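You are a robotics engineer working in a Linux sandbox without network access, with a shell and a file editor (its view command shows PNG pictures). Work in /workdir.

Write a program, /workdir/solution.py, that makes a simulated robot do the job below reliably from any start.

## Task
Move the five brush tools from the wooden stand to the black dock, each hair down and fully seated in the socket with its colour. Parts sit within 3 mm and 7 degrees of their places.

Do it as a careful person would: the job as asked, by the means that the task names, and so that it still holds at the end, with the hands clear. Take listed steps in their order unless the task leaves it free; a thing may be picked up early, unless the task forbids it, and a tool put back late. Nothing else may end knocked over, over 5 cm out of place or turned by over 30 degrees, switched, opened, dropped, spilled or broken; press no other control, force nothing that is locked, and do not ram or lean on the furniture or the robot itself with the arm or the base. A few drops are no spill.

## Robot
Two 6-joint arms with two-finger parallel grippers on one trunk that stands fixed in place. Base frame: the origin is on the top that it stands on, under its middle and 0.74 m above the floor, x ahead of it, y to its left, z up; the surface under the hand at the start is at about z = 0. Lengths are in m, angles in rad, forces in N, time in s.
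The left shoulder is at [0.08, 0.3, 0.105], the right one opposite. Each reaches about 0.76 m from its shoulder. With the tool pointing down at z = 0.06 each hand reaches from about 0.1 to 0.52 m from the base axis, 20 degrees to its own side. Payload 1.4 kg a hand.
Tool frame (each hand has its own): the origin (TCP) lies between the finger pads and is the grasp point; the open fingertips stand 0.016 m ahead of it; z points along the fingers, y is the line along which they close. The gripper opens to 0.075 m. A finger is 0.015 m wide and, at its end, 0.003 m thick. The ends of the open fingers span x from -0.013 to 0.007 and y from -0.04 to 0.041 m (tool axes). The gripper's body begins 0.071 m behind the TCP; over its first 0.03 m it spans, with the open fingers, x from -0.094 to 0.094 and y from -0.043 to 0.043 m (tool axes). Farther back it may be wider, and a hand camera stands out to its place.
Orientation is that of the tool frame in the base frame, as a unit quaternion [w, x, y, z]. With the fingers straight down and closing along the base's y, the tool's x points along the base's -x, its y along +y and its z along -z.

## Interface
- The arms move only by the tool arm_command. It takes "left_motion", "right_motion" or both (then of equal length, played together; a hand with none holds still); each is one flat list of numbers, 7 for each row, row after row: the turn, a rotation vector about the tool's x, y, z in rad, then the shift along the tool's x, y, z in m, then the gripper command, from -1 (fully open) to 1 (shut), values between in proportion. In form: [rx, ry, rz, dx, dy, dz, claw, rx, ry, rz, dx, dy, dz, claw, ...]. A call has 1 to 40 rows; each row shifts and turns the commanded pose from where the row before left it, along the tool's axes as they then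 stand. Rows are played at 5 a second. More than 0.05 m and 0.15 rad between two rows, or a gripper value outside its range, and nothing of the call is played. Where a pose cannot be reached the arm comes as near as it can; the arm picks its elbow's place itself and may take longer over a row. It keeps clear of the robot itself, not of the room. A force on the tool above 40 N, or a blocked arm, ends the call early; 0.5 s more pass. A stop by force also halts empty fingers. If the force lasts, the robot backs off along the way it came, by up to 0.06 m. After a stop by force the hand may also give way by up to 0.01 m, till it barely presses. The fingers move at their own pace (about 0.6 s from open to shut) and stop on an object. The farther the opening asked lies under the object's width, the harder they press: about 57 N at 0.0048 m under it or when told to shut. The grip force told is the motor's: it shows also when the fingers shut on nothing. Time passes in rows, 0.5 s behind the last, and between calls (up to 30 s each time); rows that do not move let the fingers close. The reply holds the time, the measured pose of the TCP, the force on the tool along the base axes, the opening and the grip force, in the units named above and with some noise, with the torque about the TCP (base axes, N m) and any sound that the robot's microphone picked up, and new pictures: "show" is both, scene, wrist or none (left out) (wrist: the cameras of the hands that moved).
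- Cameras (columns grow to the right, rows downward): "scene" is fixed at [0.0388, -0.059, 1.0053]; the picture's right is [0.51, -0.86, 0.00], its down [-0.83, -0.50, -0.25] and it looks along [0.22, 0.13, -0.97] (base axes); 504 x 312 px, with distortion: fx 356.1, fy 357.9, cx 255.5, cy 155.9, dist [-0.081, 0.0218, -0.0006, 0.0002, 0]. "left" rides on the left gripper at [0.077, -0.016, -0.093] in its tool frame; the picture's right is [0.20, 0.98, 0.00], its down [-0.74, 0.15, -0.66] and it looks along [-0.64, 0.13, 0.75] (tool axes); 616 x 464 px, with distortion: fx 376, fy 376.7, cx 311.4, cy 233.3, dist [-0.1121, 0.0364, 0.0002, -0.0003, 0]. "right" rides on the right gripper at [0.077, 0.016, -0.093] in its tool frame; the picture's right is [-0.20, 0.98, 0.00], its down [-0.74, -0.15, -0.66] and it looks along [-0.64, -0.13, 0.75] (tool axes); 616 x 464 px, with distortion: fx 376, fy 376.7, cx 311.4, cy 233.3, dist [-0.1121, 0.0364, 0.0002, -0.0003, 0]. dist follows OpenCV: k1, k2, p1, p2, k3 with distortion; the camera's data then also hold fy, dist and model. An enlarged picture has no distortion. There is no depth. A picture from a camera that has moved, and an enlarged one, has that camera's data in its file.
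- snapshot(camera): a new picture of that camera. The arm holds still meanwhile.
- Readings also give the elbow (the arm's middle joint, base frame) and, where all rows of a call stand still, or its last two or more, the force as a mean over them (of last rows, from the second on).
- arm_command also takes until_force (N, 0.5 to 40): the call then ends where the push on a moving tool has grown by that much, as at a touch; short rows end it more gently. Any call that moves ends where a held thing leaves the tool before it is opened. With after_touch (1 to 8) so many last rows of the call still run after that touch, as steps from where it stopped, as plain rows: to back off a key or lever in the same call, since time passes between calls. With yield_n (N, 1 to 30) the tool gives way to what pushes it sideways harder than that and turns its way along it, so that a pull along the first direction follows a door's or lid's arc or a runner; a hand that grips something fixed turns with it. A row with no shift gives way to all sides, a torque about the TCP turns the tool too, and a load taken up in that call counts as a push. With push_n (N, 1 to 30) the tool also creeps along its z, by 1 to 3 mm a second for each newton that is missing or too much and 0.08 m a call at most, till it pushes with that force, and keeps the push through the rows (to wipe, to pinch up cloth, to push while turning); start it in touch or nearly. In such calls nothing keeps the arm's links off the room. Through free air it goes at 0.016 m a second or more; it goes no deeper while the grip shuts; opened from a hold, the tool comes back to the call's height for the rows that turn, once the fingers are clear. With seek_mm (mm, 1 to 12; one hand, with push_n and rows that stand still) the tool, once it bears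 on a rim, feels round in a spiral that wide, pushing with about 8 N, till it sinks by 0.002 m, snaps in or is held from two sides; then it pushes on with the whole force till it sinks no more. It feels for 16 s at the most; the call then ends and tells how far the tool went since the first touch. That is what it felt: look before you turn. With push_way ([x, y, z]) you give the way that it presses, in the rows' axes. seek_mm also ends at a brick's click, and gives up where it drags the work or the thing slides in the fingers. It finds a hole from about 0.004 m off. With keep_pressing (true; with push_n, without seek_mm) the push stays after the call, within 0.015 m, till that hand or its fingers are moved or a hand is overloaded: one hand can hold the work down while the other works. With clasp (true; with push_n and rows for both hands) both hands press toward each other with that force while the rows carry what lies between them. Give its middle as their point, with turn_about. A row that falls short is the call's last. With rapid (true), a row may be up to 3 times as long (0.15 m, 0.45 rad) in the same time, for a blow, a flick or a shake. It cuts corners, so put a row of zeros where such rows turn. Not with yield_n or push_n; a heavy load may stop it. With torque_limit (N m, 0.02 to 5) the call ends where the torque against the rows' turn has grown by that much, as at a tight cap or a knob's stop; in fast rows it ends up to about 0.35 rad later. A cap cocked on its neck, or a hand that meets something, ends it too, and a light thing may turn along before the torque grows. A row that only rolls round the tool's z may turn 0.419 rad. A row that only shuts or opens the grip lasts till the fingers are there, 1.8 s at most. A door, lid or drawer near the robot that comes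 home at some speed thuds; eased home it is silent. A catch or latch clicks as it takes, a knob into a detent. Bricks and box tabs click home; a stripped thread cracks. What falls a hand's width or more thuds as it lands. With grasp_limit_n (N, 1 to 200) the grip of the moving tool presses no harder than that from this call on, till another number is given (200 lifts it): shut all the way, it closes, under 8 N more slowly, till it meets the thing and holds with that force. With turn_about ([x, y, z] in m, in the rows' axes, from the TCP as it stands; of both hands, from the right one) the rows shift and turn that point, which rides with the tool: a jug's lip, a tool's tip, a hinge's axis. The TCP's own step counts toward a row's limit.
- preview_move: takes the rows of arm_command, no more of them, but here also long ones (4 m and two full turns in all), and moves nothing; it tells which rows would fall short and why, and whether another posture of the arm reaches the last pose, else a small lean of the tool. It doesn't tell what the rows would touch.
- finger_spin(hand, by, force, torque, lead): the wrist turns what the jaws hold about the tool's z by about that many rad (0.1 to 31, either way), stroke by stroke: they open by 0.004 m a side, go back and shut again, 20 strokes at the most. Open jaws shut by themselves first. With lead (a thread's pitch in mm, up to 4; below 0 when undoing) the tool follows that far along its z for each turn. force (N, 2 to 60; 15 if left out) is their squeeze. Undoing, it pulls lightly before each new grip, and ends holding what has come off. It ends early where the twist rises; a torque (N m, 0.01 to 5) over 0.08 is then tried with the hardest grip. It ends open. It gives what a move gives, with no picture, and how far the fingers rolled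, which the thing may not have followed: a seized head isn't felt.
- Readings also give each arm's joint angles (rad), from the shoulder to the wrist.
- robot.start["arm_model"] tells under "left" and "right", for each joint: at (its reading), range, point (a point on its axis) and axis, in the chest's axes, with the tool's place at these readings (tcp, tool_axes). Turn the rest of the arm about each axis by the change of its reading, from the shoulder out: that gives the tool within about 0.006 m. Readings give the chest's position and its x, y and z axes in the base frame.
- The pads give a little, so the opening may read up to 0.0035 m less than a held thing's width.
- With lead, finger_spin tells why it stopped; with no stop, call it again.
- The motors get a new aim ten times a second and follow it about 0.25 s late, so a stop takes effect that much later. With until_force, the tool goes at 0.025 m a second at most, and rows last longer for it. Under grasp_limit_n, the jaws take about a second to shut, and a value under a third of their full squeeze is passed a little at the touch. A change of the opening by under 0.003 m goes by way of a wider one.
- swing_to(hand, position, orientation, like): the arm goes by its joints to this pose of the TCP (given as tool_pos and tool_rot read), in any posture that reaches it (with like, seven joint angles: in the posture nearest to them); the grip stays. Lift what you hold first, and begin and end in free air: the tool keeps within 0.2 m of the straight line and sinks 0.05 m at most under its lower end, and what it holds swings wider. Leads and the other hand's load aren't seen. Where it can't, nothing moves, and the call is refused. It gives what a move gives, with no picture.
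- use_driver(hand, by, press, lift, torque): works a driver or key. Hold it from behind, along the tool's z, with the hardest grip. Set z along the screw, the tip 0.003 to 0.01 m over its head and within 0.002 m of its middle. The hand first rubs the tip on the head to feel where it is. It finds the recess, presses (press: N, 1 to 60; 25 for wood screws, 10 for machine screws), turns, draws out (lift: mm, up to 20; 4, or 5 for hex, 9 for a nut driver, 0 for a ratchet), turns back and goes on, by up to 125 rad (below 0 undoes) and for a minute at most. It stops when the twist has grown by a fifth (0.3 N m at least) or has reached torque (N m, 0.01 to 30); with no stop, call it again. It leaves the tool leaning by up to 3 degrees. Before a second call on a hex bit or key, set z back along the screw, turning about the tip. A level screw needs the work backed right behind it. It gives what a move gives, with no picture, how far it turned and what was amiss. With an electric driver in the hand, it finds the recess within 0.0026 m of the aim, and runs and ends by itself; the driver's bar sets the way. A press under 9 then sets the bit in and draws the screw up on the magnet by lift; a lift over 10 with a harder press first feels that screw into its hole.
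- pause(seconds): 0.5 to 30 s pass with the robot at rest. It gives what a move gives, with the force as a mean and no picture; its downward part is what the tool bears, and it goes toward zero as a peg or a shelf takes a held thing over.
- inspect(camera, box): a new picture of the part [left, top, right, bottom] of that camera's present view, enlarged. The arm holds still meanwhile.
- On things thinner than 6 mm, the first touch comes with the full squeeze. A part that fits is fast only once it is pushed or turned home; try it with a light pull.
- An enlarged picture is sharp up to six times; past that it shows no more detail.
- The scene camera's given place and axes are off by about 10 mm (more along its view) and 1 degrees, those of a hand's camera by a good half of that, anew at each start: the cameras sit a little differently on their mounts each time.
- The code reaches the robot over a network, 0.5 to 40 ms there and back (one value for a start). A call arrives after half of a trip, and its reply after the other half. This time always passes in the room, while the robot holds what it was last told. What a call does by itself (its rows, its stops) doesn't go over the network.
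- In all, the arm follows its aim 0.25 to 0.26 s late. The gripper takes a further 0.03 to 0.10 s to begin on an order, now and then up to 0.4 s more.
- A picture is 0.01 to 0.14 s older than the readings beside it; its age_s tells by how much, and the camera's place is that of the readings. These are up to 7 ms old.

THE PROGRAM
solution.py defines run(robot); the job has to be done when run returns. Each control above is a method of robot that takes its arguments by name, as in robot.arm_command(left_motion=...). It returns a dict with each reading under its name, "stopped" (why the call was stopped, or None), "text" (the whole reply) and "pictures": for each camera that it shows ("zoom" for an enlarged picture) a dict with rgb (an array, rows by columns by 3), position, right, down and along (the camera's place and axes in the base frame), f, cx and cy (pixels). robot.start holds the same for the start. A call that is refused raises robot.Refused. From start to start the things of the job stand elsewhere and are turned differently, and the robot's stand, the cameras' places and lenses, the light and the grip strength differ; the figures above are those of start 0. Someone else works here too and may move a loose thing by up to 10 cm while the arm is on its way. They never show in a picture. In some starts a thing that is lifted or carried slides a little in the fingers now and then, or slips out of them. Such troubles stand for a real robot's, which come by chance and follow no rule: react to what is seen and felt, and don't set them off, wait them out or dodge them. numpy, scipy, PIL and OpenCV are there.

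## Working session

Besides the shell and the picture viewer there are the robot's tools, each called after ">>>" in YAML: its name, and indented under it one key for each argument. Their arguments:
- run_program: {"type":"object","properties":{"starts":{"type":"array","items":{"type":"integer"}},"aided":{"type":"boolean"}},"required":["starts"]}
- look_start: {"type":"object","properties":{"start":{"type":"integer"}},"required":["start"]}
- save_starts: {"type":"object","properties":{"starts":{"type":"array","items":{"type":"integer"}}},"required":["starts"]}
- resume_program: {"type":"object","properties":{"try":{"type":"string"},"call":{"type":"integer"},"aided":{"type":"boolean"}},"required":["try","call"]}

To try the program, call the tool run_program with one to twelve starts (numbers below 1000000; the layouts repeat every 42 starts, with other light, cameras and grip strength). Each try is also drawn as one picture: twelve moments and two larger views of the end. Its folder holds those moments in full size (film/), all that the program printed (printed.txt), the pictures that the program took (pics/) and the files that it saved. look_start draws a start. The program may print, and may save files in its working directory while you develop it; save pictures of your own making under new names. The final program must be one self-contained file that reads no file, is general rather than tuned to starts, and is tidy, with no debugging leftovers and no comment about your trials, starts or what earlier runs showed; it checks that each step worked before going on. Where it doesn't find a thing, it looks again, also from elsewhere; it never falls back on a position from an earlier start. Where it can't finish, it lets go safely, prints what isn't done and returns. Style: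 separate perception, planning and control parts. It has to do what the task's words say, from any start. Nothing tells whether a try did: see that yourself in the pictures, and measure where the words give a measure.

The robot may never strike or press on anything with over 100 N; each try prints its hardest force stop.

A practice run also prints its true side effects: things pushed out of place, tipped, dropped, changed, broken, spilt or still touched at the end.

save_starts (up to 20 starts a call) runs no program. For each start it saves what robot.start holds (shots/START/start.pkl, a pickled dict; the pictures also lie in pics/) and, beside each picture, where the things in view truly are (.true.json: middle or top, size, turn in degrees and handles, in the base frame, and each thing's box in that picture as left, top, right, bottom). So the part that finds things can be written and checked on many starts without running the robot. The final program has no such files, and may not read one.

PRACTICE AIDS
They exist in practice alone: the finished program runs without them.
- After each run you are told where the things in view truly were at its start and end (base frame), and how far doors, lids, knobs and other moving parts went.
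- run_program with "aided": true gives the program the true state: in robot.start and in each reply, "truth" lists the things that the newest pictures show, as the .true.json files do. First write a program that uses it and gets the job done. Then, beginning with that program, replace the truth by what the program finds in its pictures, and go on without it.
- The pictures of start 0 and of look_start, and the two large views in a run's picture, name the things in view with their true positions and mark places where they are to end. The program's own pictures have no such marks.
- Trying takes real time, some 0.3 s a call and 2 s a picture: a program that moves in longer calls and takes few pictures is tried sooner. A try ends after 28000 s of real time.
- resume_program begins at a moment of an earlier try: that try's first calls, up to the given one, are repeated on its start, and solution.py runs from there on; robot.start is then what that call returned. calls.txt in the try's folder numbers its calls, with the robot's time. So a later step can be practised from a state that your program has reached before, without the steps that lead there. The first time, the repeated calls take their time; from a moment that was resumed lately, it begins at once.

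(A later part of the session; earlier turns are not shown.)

```bash
cd /workdir/src; cat 0_head.py a_geometry.py b_shapes.py
```

```text
"""Moves the five brush tools from the wooden stand into the dock's sockets of their colours."""

import contextlib
import copy
import itertools
import math
from collections import namedtuple

import cv2
import numpy as np
from scipy.optimize import linear_sum_assignment
from scipy.spatial.transform import Rotation

# ---------------------------------------------------------------- geometry

def rotation(vector):
    """Rotation matrix of a rotation vector."""
    return cv2.Rodrigues(np.asarray(vector, float))[0]


def rotation_vector(matrix):
    return Rotation.from_matrix(matrix[:3, :3]).as_rotvec()


def frame(rot=None, place=(0, 0, 0)):
    pose = np.eye(4)
    if rot is not None:
        pose[:3, :3] = rot
    pose[:3, 3] = place
    return pose


def upright(place, yaw):
    return frame(rotation([0, 0, yaw]), place)


def inverse(pose):
    return frame(pose[:3, :3].T, -pose[:3, :3].T @ pose[:3, 3])


def moved(pose, points):
    return np.asarray(points) @ pose[:3, :3].T + pose[:3, 3]


def shifted(pose, shift):
    return frame(pose[:3, :3], pose[:3, 3] + shift)


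def raised(pose, height):
    return shifted(pose, [0, 0, height])


def backed(tool, distance):
    """The tool drawn back along its fingers."""
    return shifted(tool, -distance * tool[:3, 2])


def nudged(pose, step):
    """The pose turned by step[:3] and shifted by step[3:], in its own axes."""
    return pose @ frame(rotation(step[:3]), step[3:])


def turned(pose, vector, pivot):
    """The pose turned by a rotation vector in base axes about a point."""
    rot = rotation(vector)
    return frame(rot, pivot - rot @ pivot) @ pose


def offset(start, end):
    """The step that nudges start into end."""
    relative = inverse(start) @ end
    return np.r_[rotation_vector(relative), relative[:3, 3]]


def gap(one, other):
    """Distance and angle between two poses."""
    step = offset(one, other)
    return np.linalg.norm(step[3:]), np.linalg.norm(step[:3])


def yaw_of(pose):
    return math.atan2(pose[1, 0], pose[0, 0])


def lean_of(pose):
    return math.acos(min(1.0, pose[2, 2]))


def wrapped(angle, period=2 * math.pi):
    return (angle + period / 2) % period - period / 2


def hand_pose(place, heading, tilt):
    """Fingers down, leaning by tilt so that they point toward the heading."""
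    return frame(rotation([0, 0, heading]) @ rotation([0, -tilt, 0]) @ np.diag([-1.0, 1, -1]), place)


def heading_of(tool):
    """The level direction away from the hand's camera, across the line along which the fingers close."""
    return np.cross(tool[:3, 1], (0, 0, 1))


class Kinematics:
    """One arm: a base yaw, three parallel pitch joints, a side lean and a roll.

    It truly stands off its readings by self.errors: six of the joints, then a turn and a shift of its base.
    """

    JOINTS = [0, 1, 3, 4, 5, 6]
    CAMERA = (0.077, 0, -0.093)

    def __init__(self, model, chest):
        self.rest = np.array(model["at"])[self.JOINTS]
        self.low, self.high = np.array(model["range"])[self.JOINTS].T
        self.points = np.array(model["point"])[self.JOINTS] + chest
        self.axes = np.array(model["axis"])[self.JOINTS]
        self.axes /= np.linalg.norm(self.axes, axis=1)[:, None]
        self.twists = np.zeros((6, 4, 4))
        self.twists[:, :3, :3] = np.cross(np.eye(3), self.axes[:, None])
        self.twists[:, :3, 3] = np.cross(self.points, self.axes)
        left, _, right = np.linalg.svd(np.array(model["tool_axes"]).T)
        self.tool = frame(left @ right, np.array(model["tcp"]) + chest)
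        self.base = self.points[0]
        self.wrist = self.points[5] + self.axes[5] * ((self.points[4] - self.points[5]) @ self.axes[5])
        self.wrist_in_tool = moved(inverse(self.tool), self.wrist)
        self.shoulder = (np.linalg.norm((self.points[1] - self.base)[:2]), self.points[1][2])
        self.lengths = np.linalg.norm(np.diff([*self.points[1:4], self.wrist], axis=0), axis=1)
        self.signs = np.sign([self.axes[0][2], *self.axes[1:4, 1], self.axes[4][0], -self.axes[5][2]])
        self.zero = self.rest - self.signs * self._angles(self.tool)
        self.calibrate(np.zeros(12))

    def calibrate(self, errors):
        self.errors, self.into = errors, inverse(self.footing(errors))

    def footing(self, errors):
        return shifted(turned(np.eye(4), errors[6:9], self.base), errors[9:])

    def _angles(self, pose):
        wrist = pose[:3, :3] @ self.wrist_in_tool + pose[:3, 3]
        dx, dy = wrist[0] - self.base[0], wrist[1] - self.base[1]
        yaw = math.atan2(dy, dx)
        cos, sin = math.cos(yaw), math.sin(yaw)
        rot = np.array([[cos, sin, 0], [-sin, cos, 0], [0, 0, 1]]) @ pose[:3, :3]
        pitch = math.atan2(rot[0, 2], -rot[2, 2])
        side = math.asin(max(-1.0, min(1.0, rot[1, 2])))
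        roll = math.atan2(rot[1, 0], rot[1, 1])
        upper, fore, last = self.lengths
        out = math.hypot(dx, dy) - self.shoulder[0] - last * math.sin(pitch)
        up = wrist[2] - self.shoulder[1] + last * math.cos(pitch)
        bend = (out * out + up * up - upper * upper - fore * fore) / (2 * upper * fore)
        if abs(bend) > 1:
            return None
        bend = math.acos(bend)
        rise = math.atan2(up, out) + math.atan2(fore * math.sin(bend), upper + fore * math.cos(bend))
        return np.array([yaw, -rise, bend, rise - bend - pitch, side, roll])

    def solve(self, pose):
        """Joint angles of a pose, regardless of their limits; None beyond the arm's length."""
        angles = self._angles(pose)
        return None if angles is None else self.zero + self.signs * angles

    def pose_at(self, joints):
        """The tool's pose at these joint angles, or its poses at many sets of them."""
        pose = np.eye(4)
        for twist, turn in zip(self.twists, (joints - self.rest).T[..., None, None]):
            pose = pose @ (np.eye(4) + np.sin(turn) * twist + (1 - np.cos(turn)) * (twist @ twist))
        return pose @ self.tool

    def true_pose(self, joints, errors=None):
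        """Where the tool truly is at these joint readings."""
        errors = self.errors if errors is None else errors
        return self.footing(errors) @ self.pose_at(joints + errors[:6])

    def joints_for(self, pose):
        """What the joints read when the tool truly is at the pose."""
        joints = self.solve(self.into @ pose)
        return None if joints is None else joints - self.errors[:6]

    def wrist_room(self, x, y):
        """How far a wrist at this place keeps from its own base, the robot's pole and the line between them."""
        return np.minimum(np.minimum(np.hypot(x - self.base[0], y - self.base[1]) - 0.035, np.hypot(x, y) - 0.085), x - 0.05)

    def margin(self, pose):
        """How far, in rad, a true pose keeps from the joint limits, a stretched elbow and the robot's body."""
        joints = self.joints_for(pose)
        if joints is None:
            return -1.0
        bend = (joints[2] + self.errors[2] - self.zero[2]) * self.signs[2]
        wrist, camera = moved(pose, (self.wrist_in_tool, self.CAMERA))[:, :2]
        room = min(self.wrist_room(*wrist), np.hypot(*camera) - 0.07)
        return min((joints - self.low).min(), (self.high - joints).min(), (bend - 0.3) / 2.5, 3 * room)

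    def lean_motor(self, pose):
        """Where the motor of the side lean is: it stands out from the wrist, away from the arm's base."""
        wrist = moved(pose, self.wrist_in_tool)
        out = np.cross(pose[:3, 2], rotation([0, 0, self.bearing(wrist)])[:, 1])
        return wrist + 0.045 * out / np.linalg.norm(out)

    def bearing(self, point):
        return math.atan2(point[1] - self.base[1], point[0] - self.base[0])

    def within_reach(self, pose, pivot, margin, most):
        """The pose, leaning back toward the arm's base about pivot by as little as gives it this margin."""
        bearing = self.bearing(pivot)
        for lean in np.arange(0, most + 1e-6, 0.015):
            leaning = turned(pose, [lean * math.sin(bearing), -lean * math.cos(bearing), 0], pivot)
            if self.margin(leaning) >= margin:
                return leaning
        return None
# ---------------------------------------------------------------- shapes of the things

COLOURS = ("red", "yellow", "green", "blue", "white")
SURFACES = COLOURS + ("paint", "wood", "not wood", "dark", "any")

# A brush's frame lies under the middle of its block, x along the long side. The frames of the
# stand and the dock lie in the middle of their top faces, x along the long side.
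BLOCK = (0.036, 0.028, 0.034)
TENON = (0.024, 0.016, 0.012)
BLOCK_MIDDLE = np.array([0, 0, BLOCK[2] / 2])
KNOB = 0.0036
KNOB_TOP = 0.0414
FERRULE_DROP = 0.0254
BRUSH_DROP = 0.0635
SHAFT = 0.007

TOP = 0.082
STAND = (0.23, 0.12)
STAND_BOARD = 0.012
DOCK = (0.308, 0.056)
DOCK_PLATE = 0.012
DOCK_LEG = 0.008
DOCK_FOOT = (0.348, 0.069, 0.003)
SOCKET_PITCH = 0.058
LABEL = (0.040, 0.0128)
OPENINGS = {
    "stand": np.array([(-0.075, 0.032, 0), (0, 0.032, 0), (0.075, 0.032, 0), (-0.0375, -0.032, 0), (0.0375, -0.032, 0)]),
    "dock": np.array([(index * SOCKET_PITCH, 0, 0) for index in range(-2, 3)]),
}

FULL_OPENING = 0.075
# Outline of the finger on the +y side in tool axes, y counted from its inner face: up the inner
# edge, over the tip and down the outer edge.
FINGER_OUTLINE = np.array([
    (-0.0441, 0.0003, -0.0346), (-0.0075, -0.0003, 0.0134), (0.0030, 0.0, 0.0159),
    (0.0065, 0.0019, 0.0160), (0.0072, 0.0066, -0.0134), (0.0081, 0.0169, -0.0405)])
FINGER_ROOT = np.array([(0.009, 0.027, -0.058), (0.009, 0.0, -0.058), (-0.065, 0.0, -0.062), (-0.065, 0.027, -0.062)])
# Where the left hand's camera is meant to sit on its gripper; the right one is its mirror image.
LEFT_MOUNT = frame(Rotation.from_matrix(np.array([[0.202, 0.979, 0.0], [-0.739, 0.152, -0.657],
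                                                  [-0.643, 0.133, 0.754]]).T).as_matrix(), (0.0775, -0.0161, -0.0932))
MOUNTS = {"left": LEFT_MOUNT, "right": np.diag([1.0, -1, 1, 1]) @ LEFT_MOUNT @ np.diag([-1.0, 1, 1, 1])}


class Box:
    """A box of one surface, with edges rounded by some radius. Without a surface it only hides things."""

    def __init__(self, surface, size, middle, rounding=0.0, pose=None, outlined=True):
        self.surface, self.half, self.rounding, self.outlined = surface, np.array(size) / 2, rounding, outlined
        self.pose = frame(place=middle) if pose is None else pose @ frame(place=middle)
        self.into = inverse(self.pose)

    def placed(self, pose):
        return Box(self.surface, 2 * self.half, (0, 0, 0), self.rounding, pose @ self.pose, self.outlined)

    def corners(self):
        return moved(self.pose, np.array(list(itertools.product((-1, 1), repeat=3))) * self.half)

    def entry(self, eye, points):
        """Where the rays from eye to points enter the box, as a share of their length; else inf."""
        start = moved(self.into, eye)
        rays = moved(self.into, points) - start
        rays[np.abs(rays) < 1e-9] = 1e-9
        half = self.half - 0.4 * self.rounding
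        one, other = (-half - start) / rays, (half - start) / rays
        near, far = np.minimum(one, other).max(axis=-1), np.maximum(one, other).min(axis=-1)
        return np.where((near < far) & (far > 0), near, np.inf)

    def distance(self, points):
        """How far the points lie outside the box; below zero inside."""
        beyond = np.abs(moved(self.into, points)) - self.half
        return np.linalg.norm(np.maximum(beyond, 0), axis=-1) + np.minimum(beyond.max(axis=-1), 0)

    def outline(self, eye):
        """Its silhouette from eye, as (start, end, outward, surface) lines."""
        start = moved(self.into, eye)
        core = self.half - self.rounding
        for axis, one, other in itertools.product(range(3), (-1, 1), (-1, 1)):
            first, second = (axis + 1) % 3, (axis + 2) % 3
            if (one * start[first] > self.half[first]) == (other * start[second] > self.half[second]):
                continue
            corner, along = np.zeros(3), np.eye(3)[axis]
            corner[[first, second]] = one * core[first], other * core[second]
            outward = np.cross(along, corner - start)
            outward *= np.sign(outward @ corner) / np.linalg.norm(outward)
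            corner += self.rounding * outward
            yield (moved(self.pose, corner - core[axis] * along), moved(self.pose, corner + core[axis] * along),
                   self.pose[:3, :3] @ outward, self.surface)


TABLE = Box(None, (3, 3, 0.1), (0, 0, -0.05))


class Shape:
    """What a camera sees of a thing: boxes, lines drawn on their faces, and spots of known surface."""

    def __init__(self, boxes=(), lines=(), spots=()):
        self.boxes, self.lines, self.spots = list(boxes), list(lines), list(spots)

    def placed(self, pose):
        rot = pose[:3, :3]
        return Shape([box.placed(pose) for box in self.boxes],
                     [(moved(pose, start), moved(pose, end), rot @ outward, surface, rot @ normal)
                      for start, end, outward, surface, normal in self.lines],
                     [(moved(pose, point), surface) for point, surface in self.spots])

    def __add__(self, other):
        return Shape(self.boxes + other.boxes, self.lines + other.lines, self.spots + other.spots)

    def edges(self, eye):
        """Lines to be expected from eye, as (start, end, outward, surface)."""
        for box in self.boxes:
            if box.surface and box.outlined:
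                yield from box.outline(eye)
        for start, end, outward, surface, normal in self.lines:
            sight = eye - start
            if sight @ normal > 0.15 * np.linalg.norm(sight):
                yield start, end, outward, surface


def block_shape(colour):
    """A brush as far as it shows when it sits in a hole or socket."""
    spots = [(np.array([x, y, z]), colour) for x in (-0.012, 0.012) for y in (-0.009, 0.009) for z in (0.012, 0.028)]
    return Shape([Box(colour, BLOCK, (0, 0, BLOCK[2] / 2), 0.002)], spots=spots)


def head_shape(colour):
    """A brush's block with the tenon under it."""
    return block_shape(colour) + Shape([Box(colour, np.add(TENON, (0, 0, 0.006)), (0, 0, 0.003 - TENON[2] / 2), 0.0025)])


def brush_shape(colour):
    shaft = Box(None, (SHAFT, SHAFT, BRUSH_DROP - TENON[2]), (0, 0, -(BRUSH_DROP + TENON[2]) / 2))
    return head_shape(colour) + Shape([shaft])


def held_shape(colour, eye):
    """A brush with the lines across it, from knob to hair, that tell how it leans toward or away from the eye."""
    axis = int(abs(eye[1]) > abs(eye[0]))
    front, across, up = np.sign(eye[axis]) * np.eye(3)[axis], np.eye(3)[1 - axis], np.eye(3)[2]
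    half, lines = BLOCK[axis] / 2, []
    for forward, height, width in (
            (0, KNOB_TOP, 0.002), (KNOB / 2, BLOCK[2], 0.002), (0.0004 - half, BLOCK[2], 0.02),
            (half - 0.0005, BLOCK[2] + 0.0003, 0.02), (half, 0.0008, 0.02),
            (TENON[axis] / 2 - 0.0007, 0.0003 - TENON[2], 0.01), (SHAFT / 2, -FERRULE_DROP, 0.003), (0, -BRUSH_DROP, 0.002)):
        middle = forward * front + height * up
        lines.append((middle - across * width / 2, middle + across * width / 2, up, "any", front))
    return head_shape(colour) + Shape(lines=lines)


def unknown_block_shape():
    """A block of any colour that may be turned any way."""
    spots = [(np.array([x, y, z]), "paint") for x in (-0.008, 0.008) for y in (-0.008, 0.008) for z in (0.012, 0.03)]
    return Shape([Box(None, (0.04, 0.04, BLOCK[2]), (0, 0, BLOCK[2] / 2))], spots=spots)


def stand_shape():
    length, width = STAND
    boxes = [Box("wood", (length, width, STAND_BOARD), (0, 0, z)) for z in (-STAND_BOARD / 2, STAND_BOARD / 2 - TOP)]
    boxes += [Box("wood", (STAND_BOARD, width, TOP), (side * (length - STAND_BOARD) / 2, 0, -TOP / 2))
              for side in (-1, 1)]
    spots = [(np.array([x, y, 0]), "wood") for x in np.linspace(-0.108, 0.108, 7) for y in (-0.054, 0, 0.054)]
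    around = [(x, y) for x in np.linspace(-0.1, 0.1, 5) for y in (-0.073, 0.073)]
    around += [(x, y) for x in (-0.128, 0.128) for y in (-0.045, 0, 0.045)]
    return Shape(boxes, spots=spots + [(np.array([x, y, 0]), "not wood") for x, y in around])


def dock_shape(colours):
    """The dock, with a label wrapped over the plate's rim on both sides of each socket."""
    length, width = DOCK
    boxes = [Box("dark", (length, width, DOCK_PLATE), (0, 0, -DOCK_PLATE / 2), outlined=False),
             Box("dark", DOCK_FOOT, (0, 0, DOCK_FOOT[2] / 2 - TOP))]
    boxes += [Box("dark", (DOCK_LEG, width, TOP), (side * (length - DOCK_LEG) / 2, 0, -TOP / 2)) for side in (-1, 1)]
    along, across, up = np.eye(3)
    cuts = [-length / 2, *(x + end * LABEL[0] / 2 for x in OPENINGS["dock"][:, 0] for end in (-1, 1)), length / 2]
    surfaces = ["dark", *(surface for colour in colours for surface in (colour, "dark"))]
    lines, spots = [], []
    for (start, end, surface), out in itertools.product(zip(cuts, cuts[1:], surfaces), (-across, across)):
        rim = np.outer((start, end), along) + out * width / 2
        inner, lower = rim - out * LABEL[1], rim - up * DOCK_PLATE
        lines += [(*lower, -up, surface, out), (*rim, out, surface, -out)]
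        spots += [(point, surface) for point in np.linspace(*(rim + inner) / 2, 5)[1::2]]
        if surface != "dark":
            lines.append((*inner, -out, surface, up))
            for corner, outward in enumerate((-along, along)):
                lines += [(inner[corner], rim[corner], outward, surface, up), (lower[corner], rim[corner], outward, surface, out)]
    spots += [(socket + side * along * SOCKET_PITCH / 3, "dark") for socket in OPENINGS["dock"] for side in (-1, 1)]
    return Shape(boxes, lines, spots)


def fingers_shape(opening, eye):
    """The outlines of both fingers, in tool axes, as the hand's camera at eye sees them."""
    lines = []
    for side in (-1, 1):
        outline = finger_corners(side, opening)[:len(FINGER_OUTLINE)]
        for start, end in zip(outline, outline[1:]):
            outward = np.cross(end - start, start - eye)
            outward *= np.sign(outward @ (start - outline.mean(axis=0))) / np.linalg.norm(outward)
            lines.append((start, end, outward, "dark", (eye - start) / np.linalg.norm(eye - start)))
    return Shape(lines=lines)


def finger_corners(side, opening):
    return (np.vstack([FINGER_OUTLINE, FINGER_ROOT]) + (0, opening / 2, 0)) * (1, side, 1)


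def hand_spheres(mount, opening):
    """Middles (tool axes) and radii of spheres that cover the hand and some room around it."""
    spheres = [(*mount[:3, 3], 0.024)]
    spheres += [(*point, 0.016) for point in np.linspace(mount[:3, 3], (0, 0, -0.1), 5)]
    spheres += [(x, y, -0.086, 0.024) for x in (-0.08, -0.04, 0) for y in (-0.03, 0, 0.03)]
    spheres += [(-0.044, 0, z, 0.05) for z in (-0.13, -0.17)]
    for side in (-1, 1):
        corners = finger_corners(side, opening)
        spheres += [(*point, 0.0025) for pair in zip(corners, corners[1:]) for point in np.linspace(*pair, 3, False)]
    spheres = np.array(spheres)
    return spheres[:, :3], spheres[:, 3]
```

```bash
cd /workdir/src; cat c_vision.py d_finding.py d_lost.py
```

```text
# ---------------------------------------------------------------- perception: pictures and fitting

def ramp(value, zero, one):
    return np.clip((value - zero) / (one - zero), 0, 1)


def surface_maps(rgb):
    """For each kind of surface, how much each pixel looks like it, from 0 to 1."""
    hue, sat, val = cv2.split(cv2.cvtColor(rgb, cv2.COLOR_RGB2HSV))

    def within(middle, width, fade):
        return ramp(np.abs((hue - middle + 180) % 360 - 180), width + fade, width)

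    level = np.clip(np.percentile(val, 80) / 0.7, 0.7, 1.25)
    lit, bluish = ramp(val, 0.09, 0.15), within(210, 30, 20)
    white = ramp(sat + 0.2 * bluish, 0.38, 0.28) * ramp(val / level, 0.38, 0.5)
    dark = ramp(val / level, 0.45, 0.33) * ramp(sat * val, 0.12, 0.07)
    wood = within(30, 9, 5) * ramp(sat, 0.26, 0.36) * ramp(sat, 0.85, 0.72) * ramp(val, 0.12, 0.2)
    vivid = [within(0, 11, 6) * ramp(sat, 0.42, 0.55) * lit,
             within(51, 11, 4) * ramp(sat + ramp(hue, 42, 50) * 0.2, 0.55, 0.68) * lit,
             within(120, 35, 20) * ramp(sat, 0.22, 0.34) * lit,
             within(228, 12, 6) * ramp(sat + ramp(hue, 215, 224) * 0.1, 0.42, 0.54) * lit]
    paint = np.max([*vivid, 0.5 * white], axis=0)
    return dict(zip(SURFACES, np.float32([*vivid, white, paint, wood, 1 - wood, dark, np.full_like(val, 0.5)])))


def sampled(image, pixels):
    """Values of the image at a two-dimensional array of pixels; zero outside it."""
    return cv2.remap(image, pixels.astype(np.float32), None, cv2.INTER_LINEAR)


class Picture:
    """A picture with its lens, the pose of its camera and what its pixels look like."""

    def __init__(self, data, pose=None):
        self.rgb = cv2.GaussianBlur(np.float32(data["rgb"]) / 255, (0, 0), 0.8)
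        self.size = np.array(self.rgb.shape[1::-1])
        self.focal = np.array([data["f"], data.get("fy", data["f"])])
        self.centre = np.array([data["cx"], data["cy"]])
        self.dist = data.get("dist", np.zeros(5))
        if pose is None:
            axes = np.array([data["right"], data["down"], data["along"]]).T
            pose = frame(Rotation.from_matrix(axes).as_matrix(), data["position"])
        self.pose = pose
        self.maps = surface_maps(self.rgb)
        self.hidden = np.zeros(self.rgb.shape[:2], np.uint8)

    @property
    def eye(self):
        return self.pose[:3, 3]

    def bending(self, flat):
        square = (flat ** 2).sum(axis=-1, keepdims=True)
        return 1 + self.dist[0] * square + self.dist[1] * square ** 2

    def project(self, points):
        seen = moved(inverse(self.pose), points)
        flat = np.clip(seen[..., :2] / np.maximum(seen[..., 2:], 1e-3), -3, 3)
        return np.where(seen[..., 2:] > 0.01, self.centre + self.focal * flat * self.bending(flat), -1e4)

    def rays(self, pixels):
        """Unit vectors from the eye through the pixels."""
        flat = bent = (pixels - self.centre) / self.focal
        for _ in range(5):
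            flat = bent / self.bending(flat)
        rays = np.c_[flat, np.ones(len(flat))] @ self.pose[:3, :3].T
        return rays / np.linalg.norm(rays, axis=1, keepdims=True)

    def frames(self, pixels, border):
        return ((pixels > border) & (pixels < self.size - 1 - border)).all(axis=-1)

    def shows(self, pixels):
        """Which pixels lie in the picture and are not behind the hand's own fingers."""
        column, row = np.moveaxis(np.clip(pixels, 0, self.size - 1).astype(int), -1, 0)
        return self.frames(pixels, 4) & (self.hidden[row, column] == 0)

    def hide(self, points):
        hull = cv2.convexHull(np.int32(self.project(points)))
        cv2.fillConvexPoly(self.hidden, hull, 1)
        cv2.polylines(self.hidden, [hull], True, 1, 7)

    def copy(self):
        picture = copy.copy(self)
        picture.hidden = self.hidden.copy()
        return picture

    def endings(self, surface, blur):
        """For each pixel, a vector of about unit length at most along which the surface ends there.

        Any surface ends wherever the colour changes from one row to the next.
        """
        if surface == "any":
            change = np.linalg.norm(np.gradient(cv2.blur(self.rgb, (3, 1)), axis=0), axis=2)
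            slopes = np.dstack([0 * change, change / (cv2.dilate(change, np.ones((11, 1))) + 0.025) / 2])
        else:
            slopes = -np.dstack(np.gradient(self.maps[surface])[::-1])
        slopes[self.hidden > 0] = 0
        return cv2.GaussianBlur(slopes, (0, 0), blur) * math.sqrt(2 * math.pi * (1 + blur ** 2))

    def likeness_at(self, surface, points, others=()):
        """How much those of the points that are in view look like the surface."""
        pixels = self.project(points)
        clear = self.shows(pixels)
        for box in others:
            clear &= box.entry(self.eye, points) > 0.975
        return sampled(self.maps[surface], pixels[None, clear]).mean() if clear.any() else 0.0


# A thing's pose as a picture shows it, with the share and the number of its edge points that agree.
Fit = namedtuple("Fit", "pose share count")
# Points along edges: in space, in the picture, the way out of the surface there, and what each counts.
Edges = namedtuple("Edges", "points pixels normals surfaces weights")


def even_steps(picture, start, end):
    """Shares of a line's length that lie a few pixels apart in the picture, and that length in pixels."""
    near, far = np.linalg.norm([start - picture.eye, end - picture.eye], axis=1)
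    angle = math.acos(np.clip((start - picture.eye) @ (end - picture.eye) / (near * far), -1, 1 - 1e-12))
    count = max(2, int(angle * picture.focal[0] / 5))
    sines = np.sin(angle * np.arange(1, count + 1) / (count + 1))
    return near * sines / (near * sines + far * sines[::-1]), angle * picture.focal[0]


def expected_edges(picture, shape, others, border=None):
    """Those edges of a placed shape that the picture should show, or with border, nearly show."""
    rows = []
    for start, end, outward, surface in shape.edges(picture.eye):
        shares, length = even_steps(picture, start, end)
        weight = 1.0 if surface == "any" else min(1.0, length / 30) * max(1.0, length / 100)
        rows += [(*(start + share * (end - start)), *(end - start), *outward, SURFACES.index(surface), weight / len(shares))
                 for share in shares]
    rows = np.array(rows).reshape(-1, 11)
    pixels = picture.project(rows[:, :3])
    rows = rows[picture.shows(pixels) if border is None else picture.frames(pixels, -border)]
    for box in shape.boxes + list(others):
        entry = box.entry(picture.eye, rows[:, :3] + 0.001 * rows[:, 6:9])
        alike = rows[:, 9] == SURFACES.index(box.surface) if box.surface else False
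        rows = rows[(entry > 0.975) & ~(alike & np.isfinite(entry))]
    points, along, outward = rows[:, :3], rows[:, 3:6], rows[:, 6:9]
    pixels = picture.project(points)
    tangents = picture.project(points + 0.01 * along) - pixels
    normals = tangents[:, ::-1] * (1, -1) / (np.linalg.norm(tangents, axis=1, keepdims=True) + 1e-12)
    normals *= np.sign(((picture.project(points + 0.001 * outward) - pixels) * normals).sum(axis=1))[:, None]
    return Edges(points, pixels, normals, rows[:, 9].astype(int), rows[:, 10])


def find_edges(picture, edges, reach):
    """How far along each normal the surface really ends, and whether an end was found at all."""
    _, pixels, normals, surfaces, _ = edges
    steps = np.arange(-reach - 4, reach + 4.01, 0.5)
    track = pixels[:, None] + steps[:, None] * normals[:, None]
    colour, like = sampled(picture.rgb, track), np.zeros(track.shape[:2], np.float32)
    for surface in set(surfaces):
        like[surfaces == surface] = sampled(picture.maps[SURFACES[surface]], track[surfaces == surface])
    like = cv2.blur(like, (4, 1))
    change = np.zeros_like(like)
    change[:, 1:-1] = np.linalg.norm(colour[:, 2:] - colour[:, :-2], axis=2)
    peak = (change[:, 8:-8] >= change[:, 7:-9]) & (change[:, 8:-8] >= change[:, 9:-7])
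    inside, outside = like[:, 3:-13], like[:, 14:-2]
    score = peak * inside * (1 - 0.85 * outside) * ramp(change[:, 8:-8], 0.008, 0.06)
    score *= picture.shows(track[:, 8:-8]) * np.exp(-0.7 * (steps[8:-8] / reach) ** 2)
    best, index = score.argmax(axis=1) + 8, np.arange(len(score))[:, None]
    window = best[:, None] + np.arange(-3, 4)
    weights = change[index, window] ** 3 + 1e-12
    return (weights * steps[window]).sum(axis=1) / weights.sum(axis=1), score.max(axis=1) > 0.12


def covariance_of(*spreads):
    return np.diag(np.square(spreads))


def fit_pose(picture, shape, guess, doubt, reaches, pivot=None, others=(), start=None):
    """Moves a shape from the guess, or from start, until its edges lie on those of the picture.

    doubt is the covariance of the guess: turns about the pivot's axes, then shifts along them.
    """
    pivot = guess if pivot is None else pivot
    local, stiffness = inverse(pivot) @ guess, np.linalg.inv(doubt)
    step = np.zeros(6) if start is None else offset(pivot, start @ inverse(local))
    for reach in reaches:
        now = nudged(pivot, step)
        edges = expected_edges(picture, shape.placed(now @ local), others)
        if len(edges.points) < 12:
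            return Fit(guess, 0.0, 0)
        distances, found = find_edges(picture, edges, reach)
        trials = [moved(nudged(pivot, step + 1e-5 * unit) @ inverse(now), edges.points) for unit in np.eye(6)]
        slopes = ((picture.project(np.array(trials)) - edges.pixels) * edges.normals).sum(axis=2).T / 1e-5
        change = np.zeros(6)
        for width in np.geomspace(reach, max(0.7, reach / 5), 5):
            weights = found * edges.weights / (1 + ((distances - slopes @ change) / width) ** 2) ** 2 / (0.7 * width)
            change = np.linalg.solve(slopes.T @ (weights[:, None] * slopes) + stiffness,
                                     slopes.T @ (weights * distances) - stiffness @ step)
        step += change
    agree = found & (np.abs(distances - slopes @ change) < 1.5)
    return Fit(nudged(pivot, step) @ local, np.average(agree, weights=edges.weights), int(agree.sum()))


def search_pose(picture, shape, guess, doubt, blur, pivot, others=()):
    """Narrows a swarm of poses around the guess down to that at which the shape's edges show best."""
    edges = expected_edges(picture, shape.placed(guess), others, border=10 * blur)
    thinning = 1 + len(edges.points) // 250
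    points, _, normals, surfaces, weights = (column[::thinning] for column in edges)
    points, pulls = moved(inverse(pivot), points), normals * weights[:, None] * thinning
    random, spread = np.random.default_rng(0), np.linalg.cholesky(doubt)
    swarm = random.normal(size=(6000, 6))
    for share, survivors in ((1.0, 200), (0.6, 60), (0.35, 20), (0.25, 10), (0.2, 5)):
        steps = swarm @ spread.T
        places = points @ Rotation.from_rotvec(steps[:, :3]).as_matrix().transpose(0, 2, 1) + steps[:, None, 3:]
        pixels = picture.project(moved(pivot, places))
        scores = -0.1 * (swarm ** 2).sum(axis=1)
        for surface in set(surfaces):
            own = surfaces == surface
            scores += np.einsum("nmi,mi->n", sampled(picture.endings(SURFACES[surface], blur * share), pixels[:, own]),
                                pulls[own])
        best = swarm[np.argsort(-scores)[:survivors]]
        swarm = np.vstack([best, np.repeat(best, 1800 // survivors, axis=0) + random.normal(size=(1800, 6)) * 0.2 * share])
    return nudged(pivot, spread @ best[0]) @ inverse(pivot) @ guess


def search_table(picture, shape, yaws, step=0.003):
    """The upright pose at the fixtures' height, anywhere before the robot, that the picture shows best."""
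    border = round(0.17 / step)
    xs, ys = np.arange(-0.05, 0.67, step), np.arange(-0.62, 0.62, step)
    planes = {}
    for point, surface in shape.spots:
        if (surface, point[2]) not in planes:
            places = np.stack(np.meshgrid(xs, ys, TOP + point[2], indexing="ij"), axis=-1)[:, :, 0]
            planes[surface, point[2]] = sampled(picture.maps[surface], picture.project(places))
    best = (0.0, np.eye(4))
    for yaw in yaws:
        found, rot = {}, rotation([0, 0, yaw])
        for point, surface in shape.spots:
            row, column = border + np.rint(rot @ point / step)[:2].astype(int)
            found.setdefault(surface, []).append(
                planes[surface, point[2]][row:row + len(xs) - 2 * border, column:column + len(ys) - 2 * border])
        scores = np.prod([sum(values) / len(values) for values in found.values()], axis=0)
        row, column = np.unravel_index(scores.argmax(), scores.shape)
        if scores.max() > best[0]:
            best = scores.max(), upright((xs[border + row], ys[border + column], TOP), yaw)
    return best
# ---------------------------------------------------------------- perception: finding things

# How far things may be off from where they are expected: turns, then shifts.
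MOUNTED = covariance_of(0.015, 0.015, 0.015, 0.005, 0.005, 0.009)
SEATED = covariance_of(0.005, 0.005, 0.15, 0.001, 0.001, 0.0005)
ABOUT_SEATED = covariance_of(0.03, 0.03, 0.15, 0.004, 0.004, 0.003)
ASKEW = covariance_of(0.05, 0.05, 0.05, 0.001, 0.001, 0.006)
HELD = covariance_of(0.008, 0.09, 0.008, 0.004, 0.0006, 0.004)
SPOTTED = covariance_of(0.06, 0.06, 0.06, 0.008, 0.008, 0.025)


def locate_mount(data, mount, opening):
    """Where a hand's camera really sits on its gripper, told by the fingers in its picture."""
    picture = Picture(data, mount)
    fingers = fingers_shape(opening, picture.eye)
    start = search_pose(picture, fingers, np.eye(4), MOUNTED, 10, mount)
    fit = fit_pose(picture, fingers, np.eye(4), MOUNTED, (6, 4, 3, 3), mount, start=start)
    return fit._replace(pose=inverse(fit.pose) @ mount)


def hand_picture(data, tool, mount, opening):
    picture = Picture(data, tool @ mount)
    for side in (-1, 1):
        picture.hide(moved(tool, finger_corners(side, opening)))
    return picture


def is_sure(fit, share):
    return fit.share >= share and fit.count >= 15


def locate_fixture(picture, shape, guess, others, doubt=None, pivot=None):
    """A fixture near the guess. Where its edges do not simply fall into place, they are searched for.

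    Without a doubt given, the guess is one from this picture, which tells least about the distance.
    """
    if doubt is None:
        doubt, pivot = SPOTTED, frame(Rotation.align_vectors([guess[:3, 3] - picture.eye], [(0, 0, 1)])[0].as_matrix(), guess[:3, 3])
    fit = fit_pose(picture, shape, guess, doubt, (14, 10, 7, 5, 3, 3), pivot, others)
    for widening, blur in ((1, 14), (0.3, 7), (3, 20), (0.3, 9)):
        if fit.share < 0.85:
            start = search_pose(picture, shape, guess if widening >= 1 else fit.pose, doubt * widening, blur, pivot, others)
            fit = max(fit, fit_pose(picture, shape, guess, doubt, (7, 5, 3, 3), pivot, others, start), key=lambda fit: fit.share)
    return fit


def locate_block(picture, colour, guess, others, doubt):
    """A brush that sits in a hole or socket."""
    return fit_pose(picture, block_shape(colour), guess, doubt, (12, 8, 5, 3), others=others)


def locate_held(picture, colour, tool, guess, others):
    """The pose of a brush between the pads, which let it slide and turn only in their own plane."""
    shape = held_shape(colour, moved(inverse(guess), picture.eye))
    picture = picture.copy()
    picture.hidden[:] = 0
    return search_pose(picture, shape, guess, HELD, 4, tool, others)


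def read_labels(picture, dock, others):
    """The colours of the dock's sockets in their order, or None if they cannot be told."""
    spots = np.array([(x, y, 0) for x in (-0.012, 0, 0.012) for y in (-0.0215, 0.0215)])
    scores = np.array([[picture.likeness_at(colour, moved(dock, socket + spots), others) for colour in COLOURS]
                       for socket in OPENINGS["dock"]])
    rows, columns = linear_sum_assignment(-scores)
    return [COLOURS[column] for column in columns] if scores[rows, columns].min() > 0.3 else None


def read_blocks(picture, fixture, pose, colours, doubt, others):
    """Which of these brushes sit in the openings of a fixture: {colour: (index, yaw)}."""
    places = [pose @ frame(place=opening) for opening in OPENINGS[fixture]]
    spots = np.array([point for point, _ in unknown_block_shape().spots])
    scores = np.array([[picture.likeness_at(colour, moved(place, spots), others) for colour in colours] for place in places])
    filled = [(index, colours[column]) for index, column in zip(*linear_sum_assignment(-scores))
              if scores[index, column] > 0.25]
    found = {}
    for index, colour in filled:
        around = [unknown_block_shape().boxes[0].placed(places[other]) for other, _ in filled if other != index]
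        yaws = np.radians(np.arange(0, 180, 20)) if fixture == "stand" else [0.0]
        fits = [locate_block(picture, colour, places[index] @ upright((0, 0, 0), yaw), around + others, doubt) for yaw in yaws]
        fit = locate_block(picture, colour, max(fits, key=lambda fit: fit.share).pose, around + others, doubt)
        if fit.share > 0.5 and fit.count >= 8:
            found[colour] = int(index), yaw_of(inverse(pose) @ fit.pose) if fixture == "stand" else 0.0
    return found


def read_fixture(picture, fixture, bare, pose, colours, others):
    """The fixture of this bare shape near the pose, and the brushes in it: each helps to place the other."""
    for doubt in (ABOUT_SEATED, ABOUT_SEATED, SEATED):
        blocks, shape = read_blocks(picture, fixture, pose, colours, doubt, others), bare
        for colour, (index, yaw) in blocks.items():
            shape += block_shape(colour).placed(upright(OPENINGS[fixture][index], yaw))
        fit = locate_fixture(picture, shape, pose, others)
        pose = fit.pose
    return fit, blocks
# ---------------------------------------------------------------- perception: finding a loose brush

HEAD_MIDDLE = np.array([0, 0, 0.014])


class Patch:
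    """A patch of one colour in a picture, which may be the head of a brush."""

    HEAD = [Box(None, 2 * box.half, box.pose[:3, 3], 0.001) for box in head_shape("any").boxes]

    def __init__(self, picture, mask, others):
        self.picture, self.others = picture, others
        left, top, width, height = cv2.boundingRect(np.uint8(mask))
        middle, side = np.array([left + width / 2, top + height / 2]), 0.75 * max(width, height)
        pixels = middle + side * np.array(list(itertools.product(np.linspace(-1, 1, 22), repeat=2)))
        pixels = pixels[picture.shows(pixels)]
        self.rays, self.filled = picture.rays(pixels), sampled(np.float32(mask), pixels[None])[0]
        self.ray = picture.rays(np.argwhere(mask).mean(axis=0)[None, ::-1])[0]
        self.depths = np.min([box.entry(picture.eye, picture.eye + self.rays) for box in others], axis=0)

    def at_height(self, heights):
        return self.picture.eye + np.multiply.outer((heights - self.picture.eye[2]) / self.ray[2], self.ray)

    def miss(self, point):
        """How far the patch's ray passes from a point."""
        return np.linalg.norm(np.cross(point - self.picture.eye, self.ray))

    def head_entry(self, rots, middles, points):
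        eyes, points = ((places - middles[:, None]) @ rots + HEAD_MIDDLE for places in (self.picture.eye, points))
        return np.minimum(*(box.entry(eyes, points) for box in self.HEAD))

    def thin_parts(self, rots, middles):
        """How clearly the shaft and the knob of each brush stand out where they are not hidden."""
        eye = self.picture.eye
        heights = np.r_[np.linspace(-0.05, -0.018, 6), 0.037, 0.039] - HEAD_MIDDLE[2]
        points = middles[:, None] + heights[:, None] * rots[:, None, :, 2]
        across = np.cross(rots[:, :, 2], middles - eye)[:, None]
        across = across / np.linalg.norm(across, axis=2, keepdims=True) * np.where(heights > 0, KNOB * 1.3, SHAFT)[:, None]
        on, left, right = (sampled(self.picture.rgb, self.picture.project(points + side * across)) for side in (0, -1, 1))
        contrast = np.minimum(np.linalg.norm(on - left, axis=2), np.linalg.norm(on - right, axis=2))
        entry = np.min([self.head_entry(rots, middles, points), *(box.entry(eye, points) for box in self.others)], axis=0)
        shown = self.picture.shows(self.picture.project(points)) & (entry > 1)
        return np.where(shown, ramp(contrast, 0.03, 0.15), 0.35).mean(axis=1)

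    def scores(self, rots, middles):
        """How well brushes that are turned so and have their heads about there explain the patch."""
        eye = self.picture.eye
        covered = self.head_entry(rots, middles, eye + self.rays) < self.depths
        shifts = np.average(self.rays, 0, self.filled) - covered @ self.rays / np.maximum(covered.sum(axis=1, keepdims=True), 1)
        shifts = np.clip(shifts * np.linalg.norm(middles - eye, axis=1, keepdims=True), -0.008, 0.008)
        covered = self.head_entry(rots, middles + shifts, eye + self.rays) < self.depths
        overlap = covered @ self.filled / np.maximum(covered, self.filled).sum(axis=1)
        return overlap + 0.2 * self.thin_parts(rots, middles + shifts) - (shifts ** 2).sum(axis=1) / 0.03 ** 2


def crossing(patches):
    """The point that lies nearest to the rays of all patches."""
    across = [np.eye(3) - np.outer(patch.ray, patch.ray) for patch in patches]
    return np.linalg.solve(sum(across), sum(part @ patch.picture.eye for part, patch in zip(across, patches)))


def may_be_one(patches):
    """Whether patches seen from different sides may show the same thing on or over the table."""
    if np.ptp([patch.ray for patch in patches], axis=0).max() < 0.15:
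        return False
    point = crossing(patches)
    return -0.01 < point[2] < 0.17 and all(patch.miss(point) < 0.012 for patch in patches)


def oddness(rots, middles):
    """What speaks against poses of a brush: hair in the table, or a head on the table with the shaft not level."""
    sunk = (BRUSH_DROP + HEAD_MIDDLE[2]) * rots[:, 2, 2] - middles[:, 2] - 0.005
    return 10 * np.maximum(sunk, 0) + 0.04 * ramp(np.abs(rots[:, 2, 2]), 0.03, 0.2) * (middles[:, 2] < 0.035)


def laid_flat(brush, sight):
    """The brush lying flat on the table or a fixture if it nearly does, which may shift it along the line of sight."""
    axis, middle = np.abs(brush[2, :2]).argmax(), moved(brush, BLOCK_MIDDLE)
    up, height = brush[:3, axis] * np.sign(brush[2, axis]), wrapped(middle[2] - BLOCK[axis] / 2, TOP)
    if up[2] < 0.96 or abs(height) > 0.02:
        return brush
    return shifted(turned(brush, Rotation.align_vectors([(0, 0, 1)], [up])[0].as_rotvec(), middle), -sight * height / sight[2])


def fit_brush(patches):
    """The score and the pose of the brush that best explains patches seen from one side or from several."""
    random, rots = np.random.default_rng(0), Rotation.random(1500, 0).as_matrix()
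    middles = np.tile(crossing(patches), (1500, 1)) if patches[1:] else patches[0].at_height(np.linspace(0.014, 0.13, 1500))
    for share in (1.0, 0.7, 0.5, 0.3, 0.15, 0.1):
        scores = np.mean([patch.scores(rots, middles) for patch in patches], axis=0) - oddness(rots, middles)
        best = np.argsort(-scores)[:round(50 * share)].repeat(round(9 / share))
        pose = frame(rots[best[0]], middles[best[0]] - rots[best[0]] @ HEAD_MIDDLE)
        steps = random.normal(size=(len(best), 6)) * np.repeat((0.15, 0.003), 3) * share
        rots, middles = Rotation.from_rotvec(steps[:, :3]).as_matrix() @ rots[best], middles[best] + steps[:, 3:]
    return scores.max(), laid_flat(pose, sum(patch.ray for patch in patches))


def opened(mask):
    """The mask without its specks and slivers."""
    return cv2.morphologyEx(np.uint8(mask), cv2.MORPH_OPEN, np.ones((3, 3)))


def patches_in(picture, colour, labels, others):
    """The patches of a colour that have about the size of a brush's head. Labels are boxes to pass over."""
    _, parts = cv2.connectedComponents(opened(picture.maps[colour] > 0.5))
    picture = picture.copy()
    for box in labels:
        picture.hide(box.corners())
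    parts *= opened((parts > 0) & (picture.hidden == 0))
    patches = []
    for index in np.flatnonzero(np.bincount(parts.ravel())[1:] > 150) + 1:
        patch = Patch(picture, parts == index, others)
        distance = (picture.eye[2] - BLOCK[1] / 2) / max(1e-3, -patch.ray[2])
        if distance < 0.7 and 0.022 < math.sqrt((parts == index).sum()) * distance / picture.focal[0] < 0.12:
            patches.append(patch)
    return patches


def locate_loose(picture, colour, guess, others):
    """A loose brush close to the camera. One that lies flat has little room to be tilted or raised."""
    tilt, height = (0.03, 0.003) if abs(guess[2, 2]) < 0.04 else (0.12, 0.008)
    doubt = covariance_of(tilt, tilt, 0.1, 0.007, 0.007, height)
    return locate_fixture(picture, head_shape(colour), guess, others, doubt, frame(place=moved(guess, BLOCK_MIDDLE)))
```

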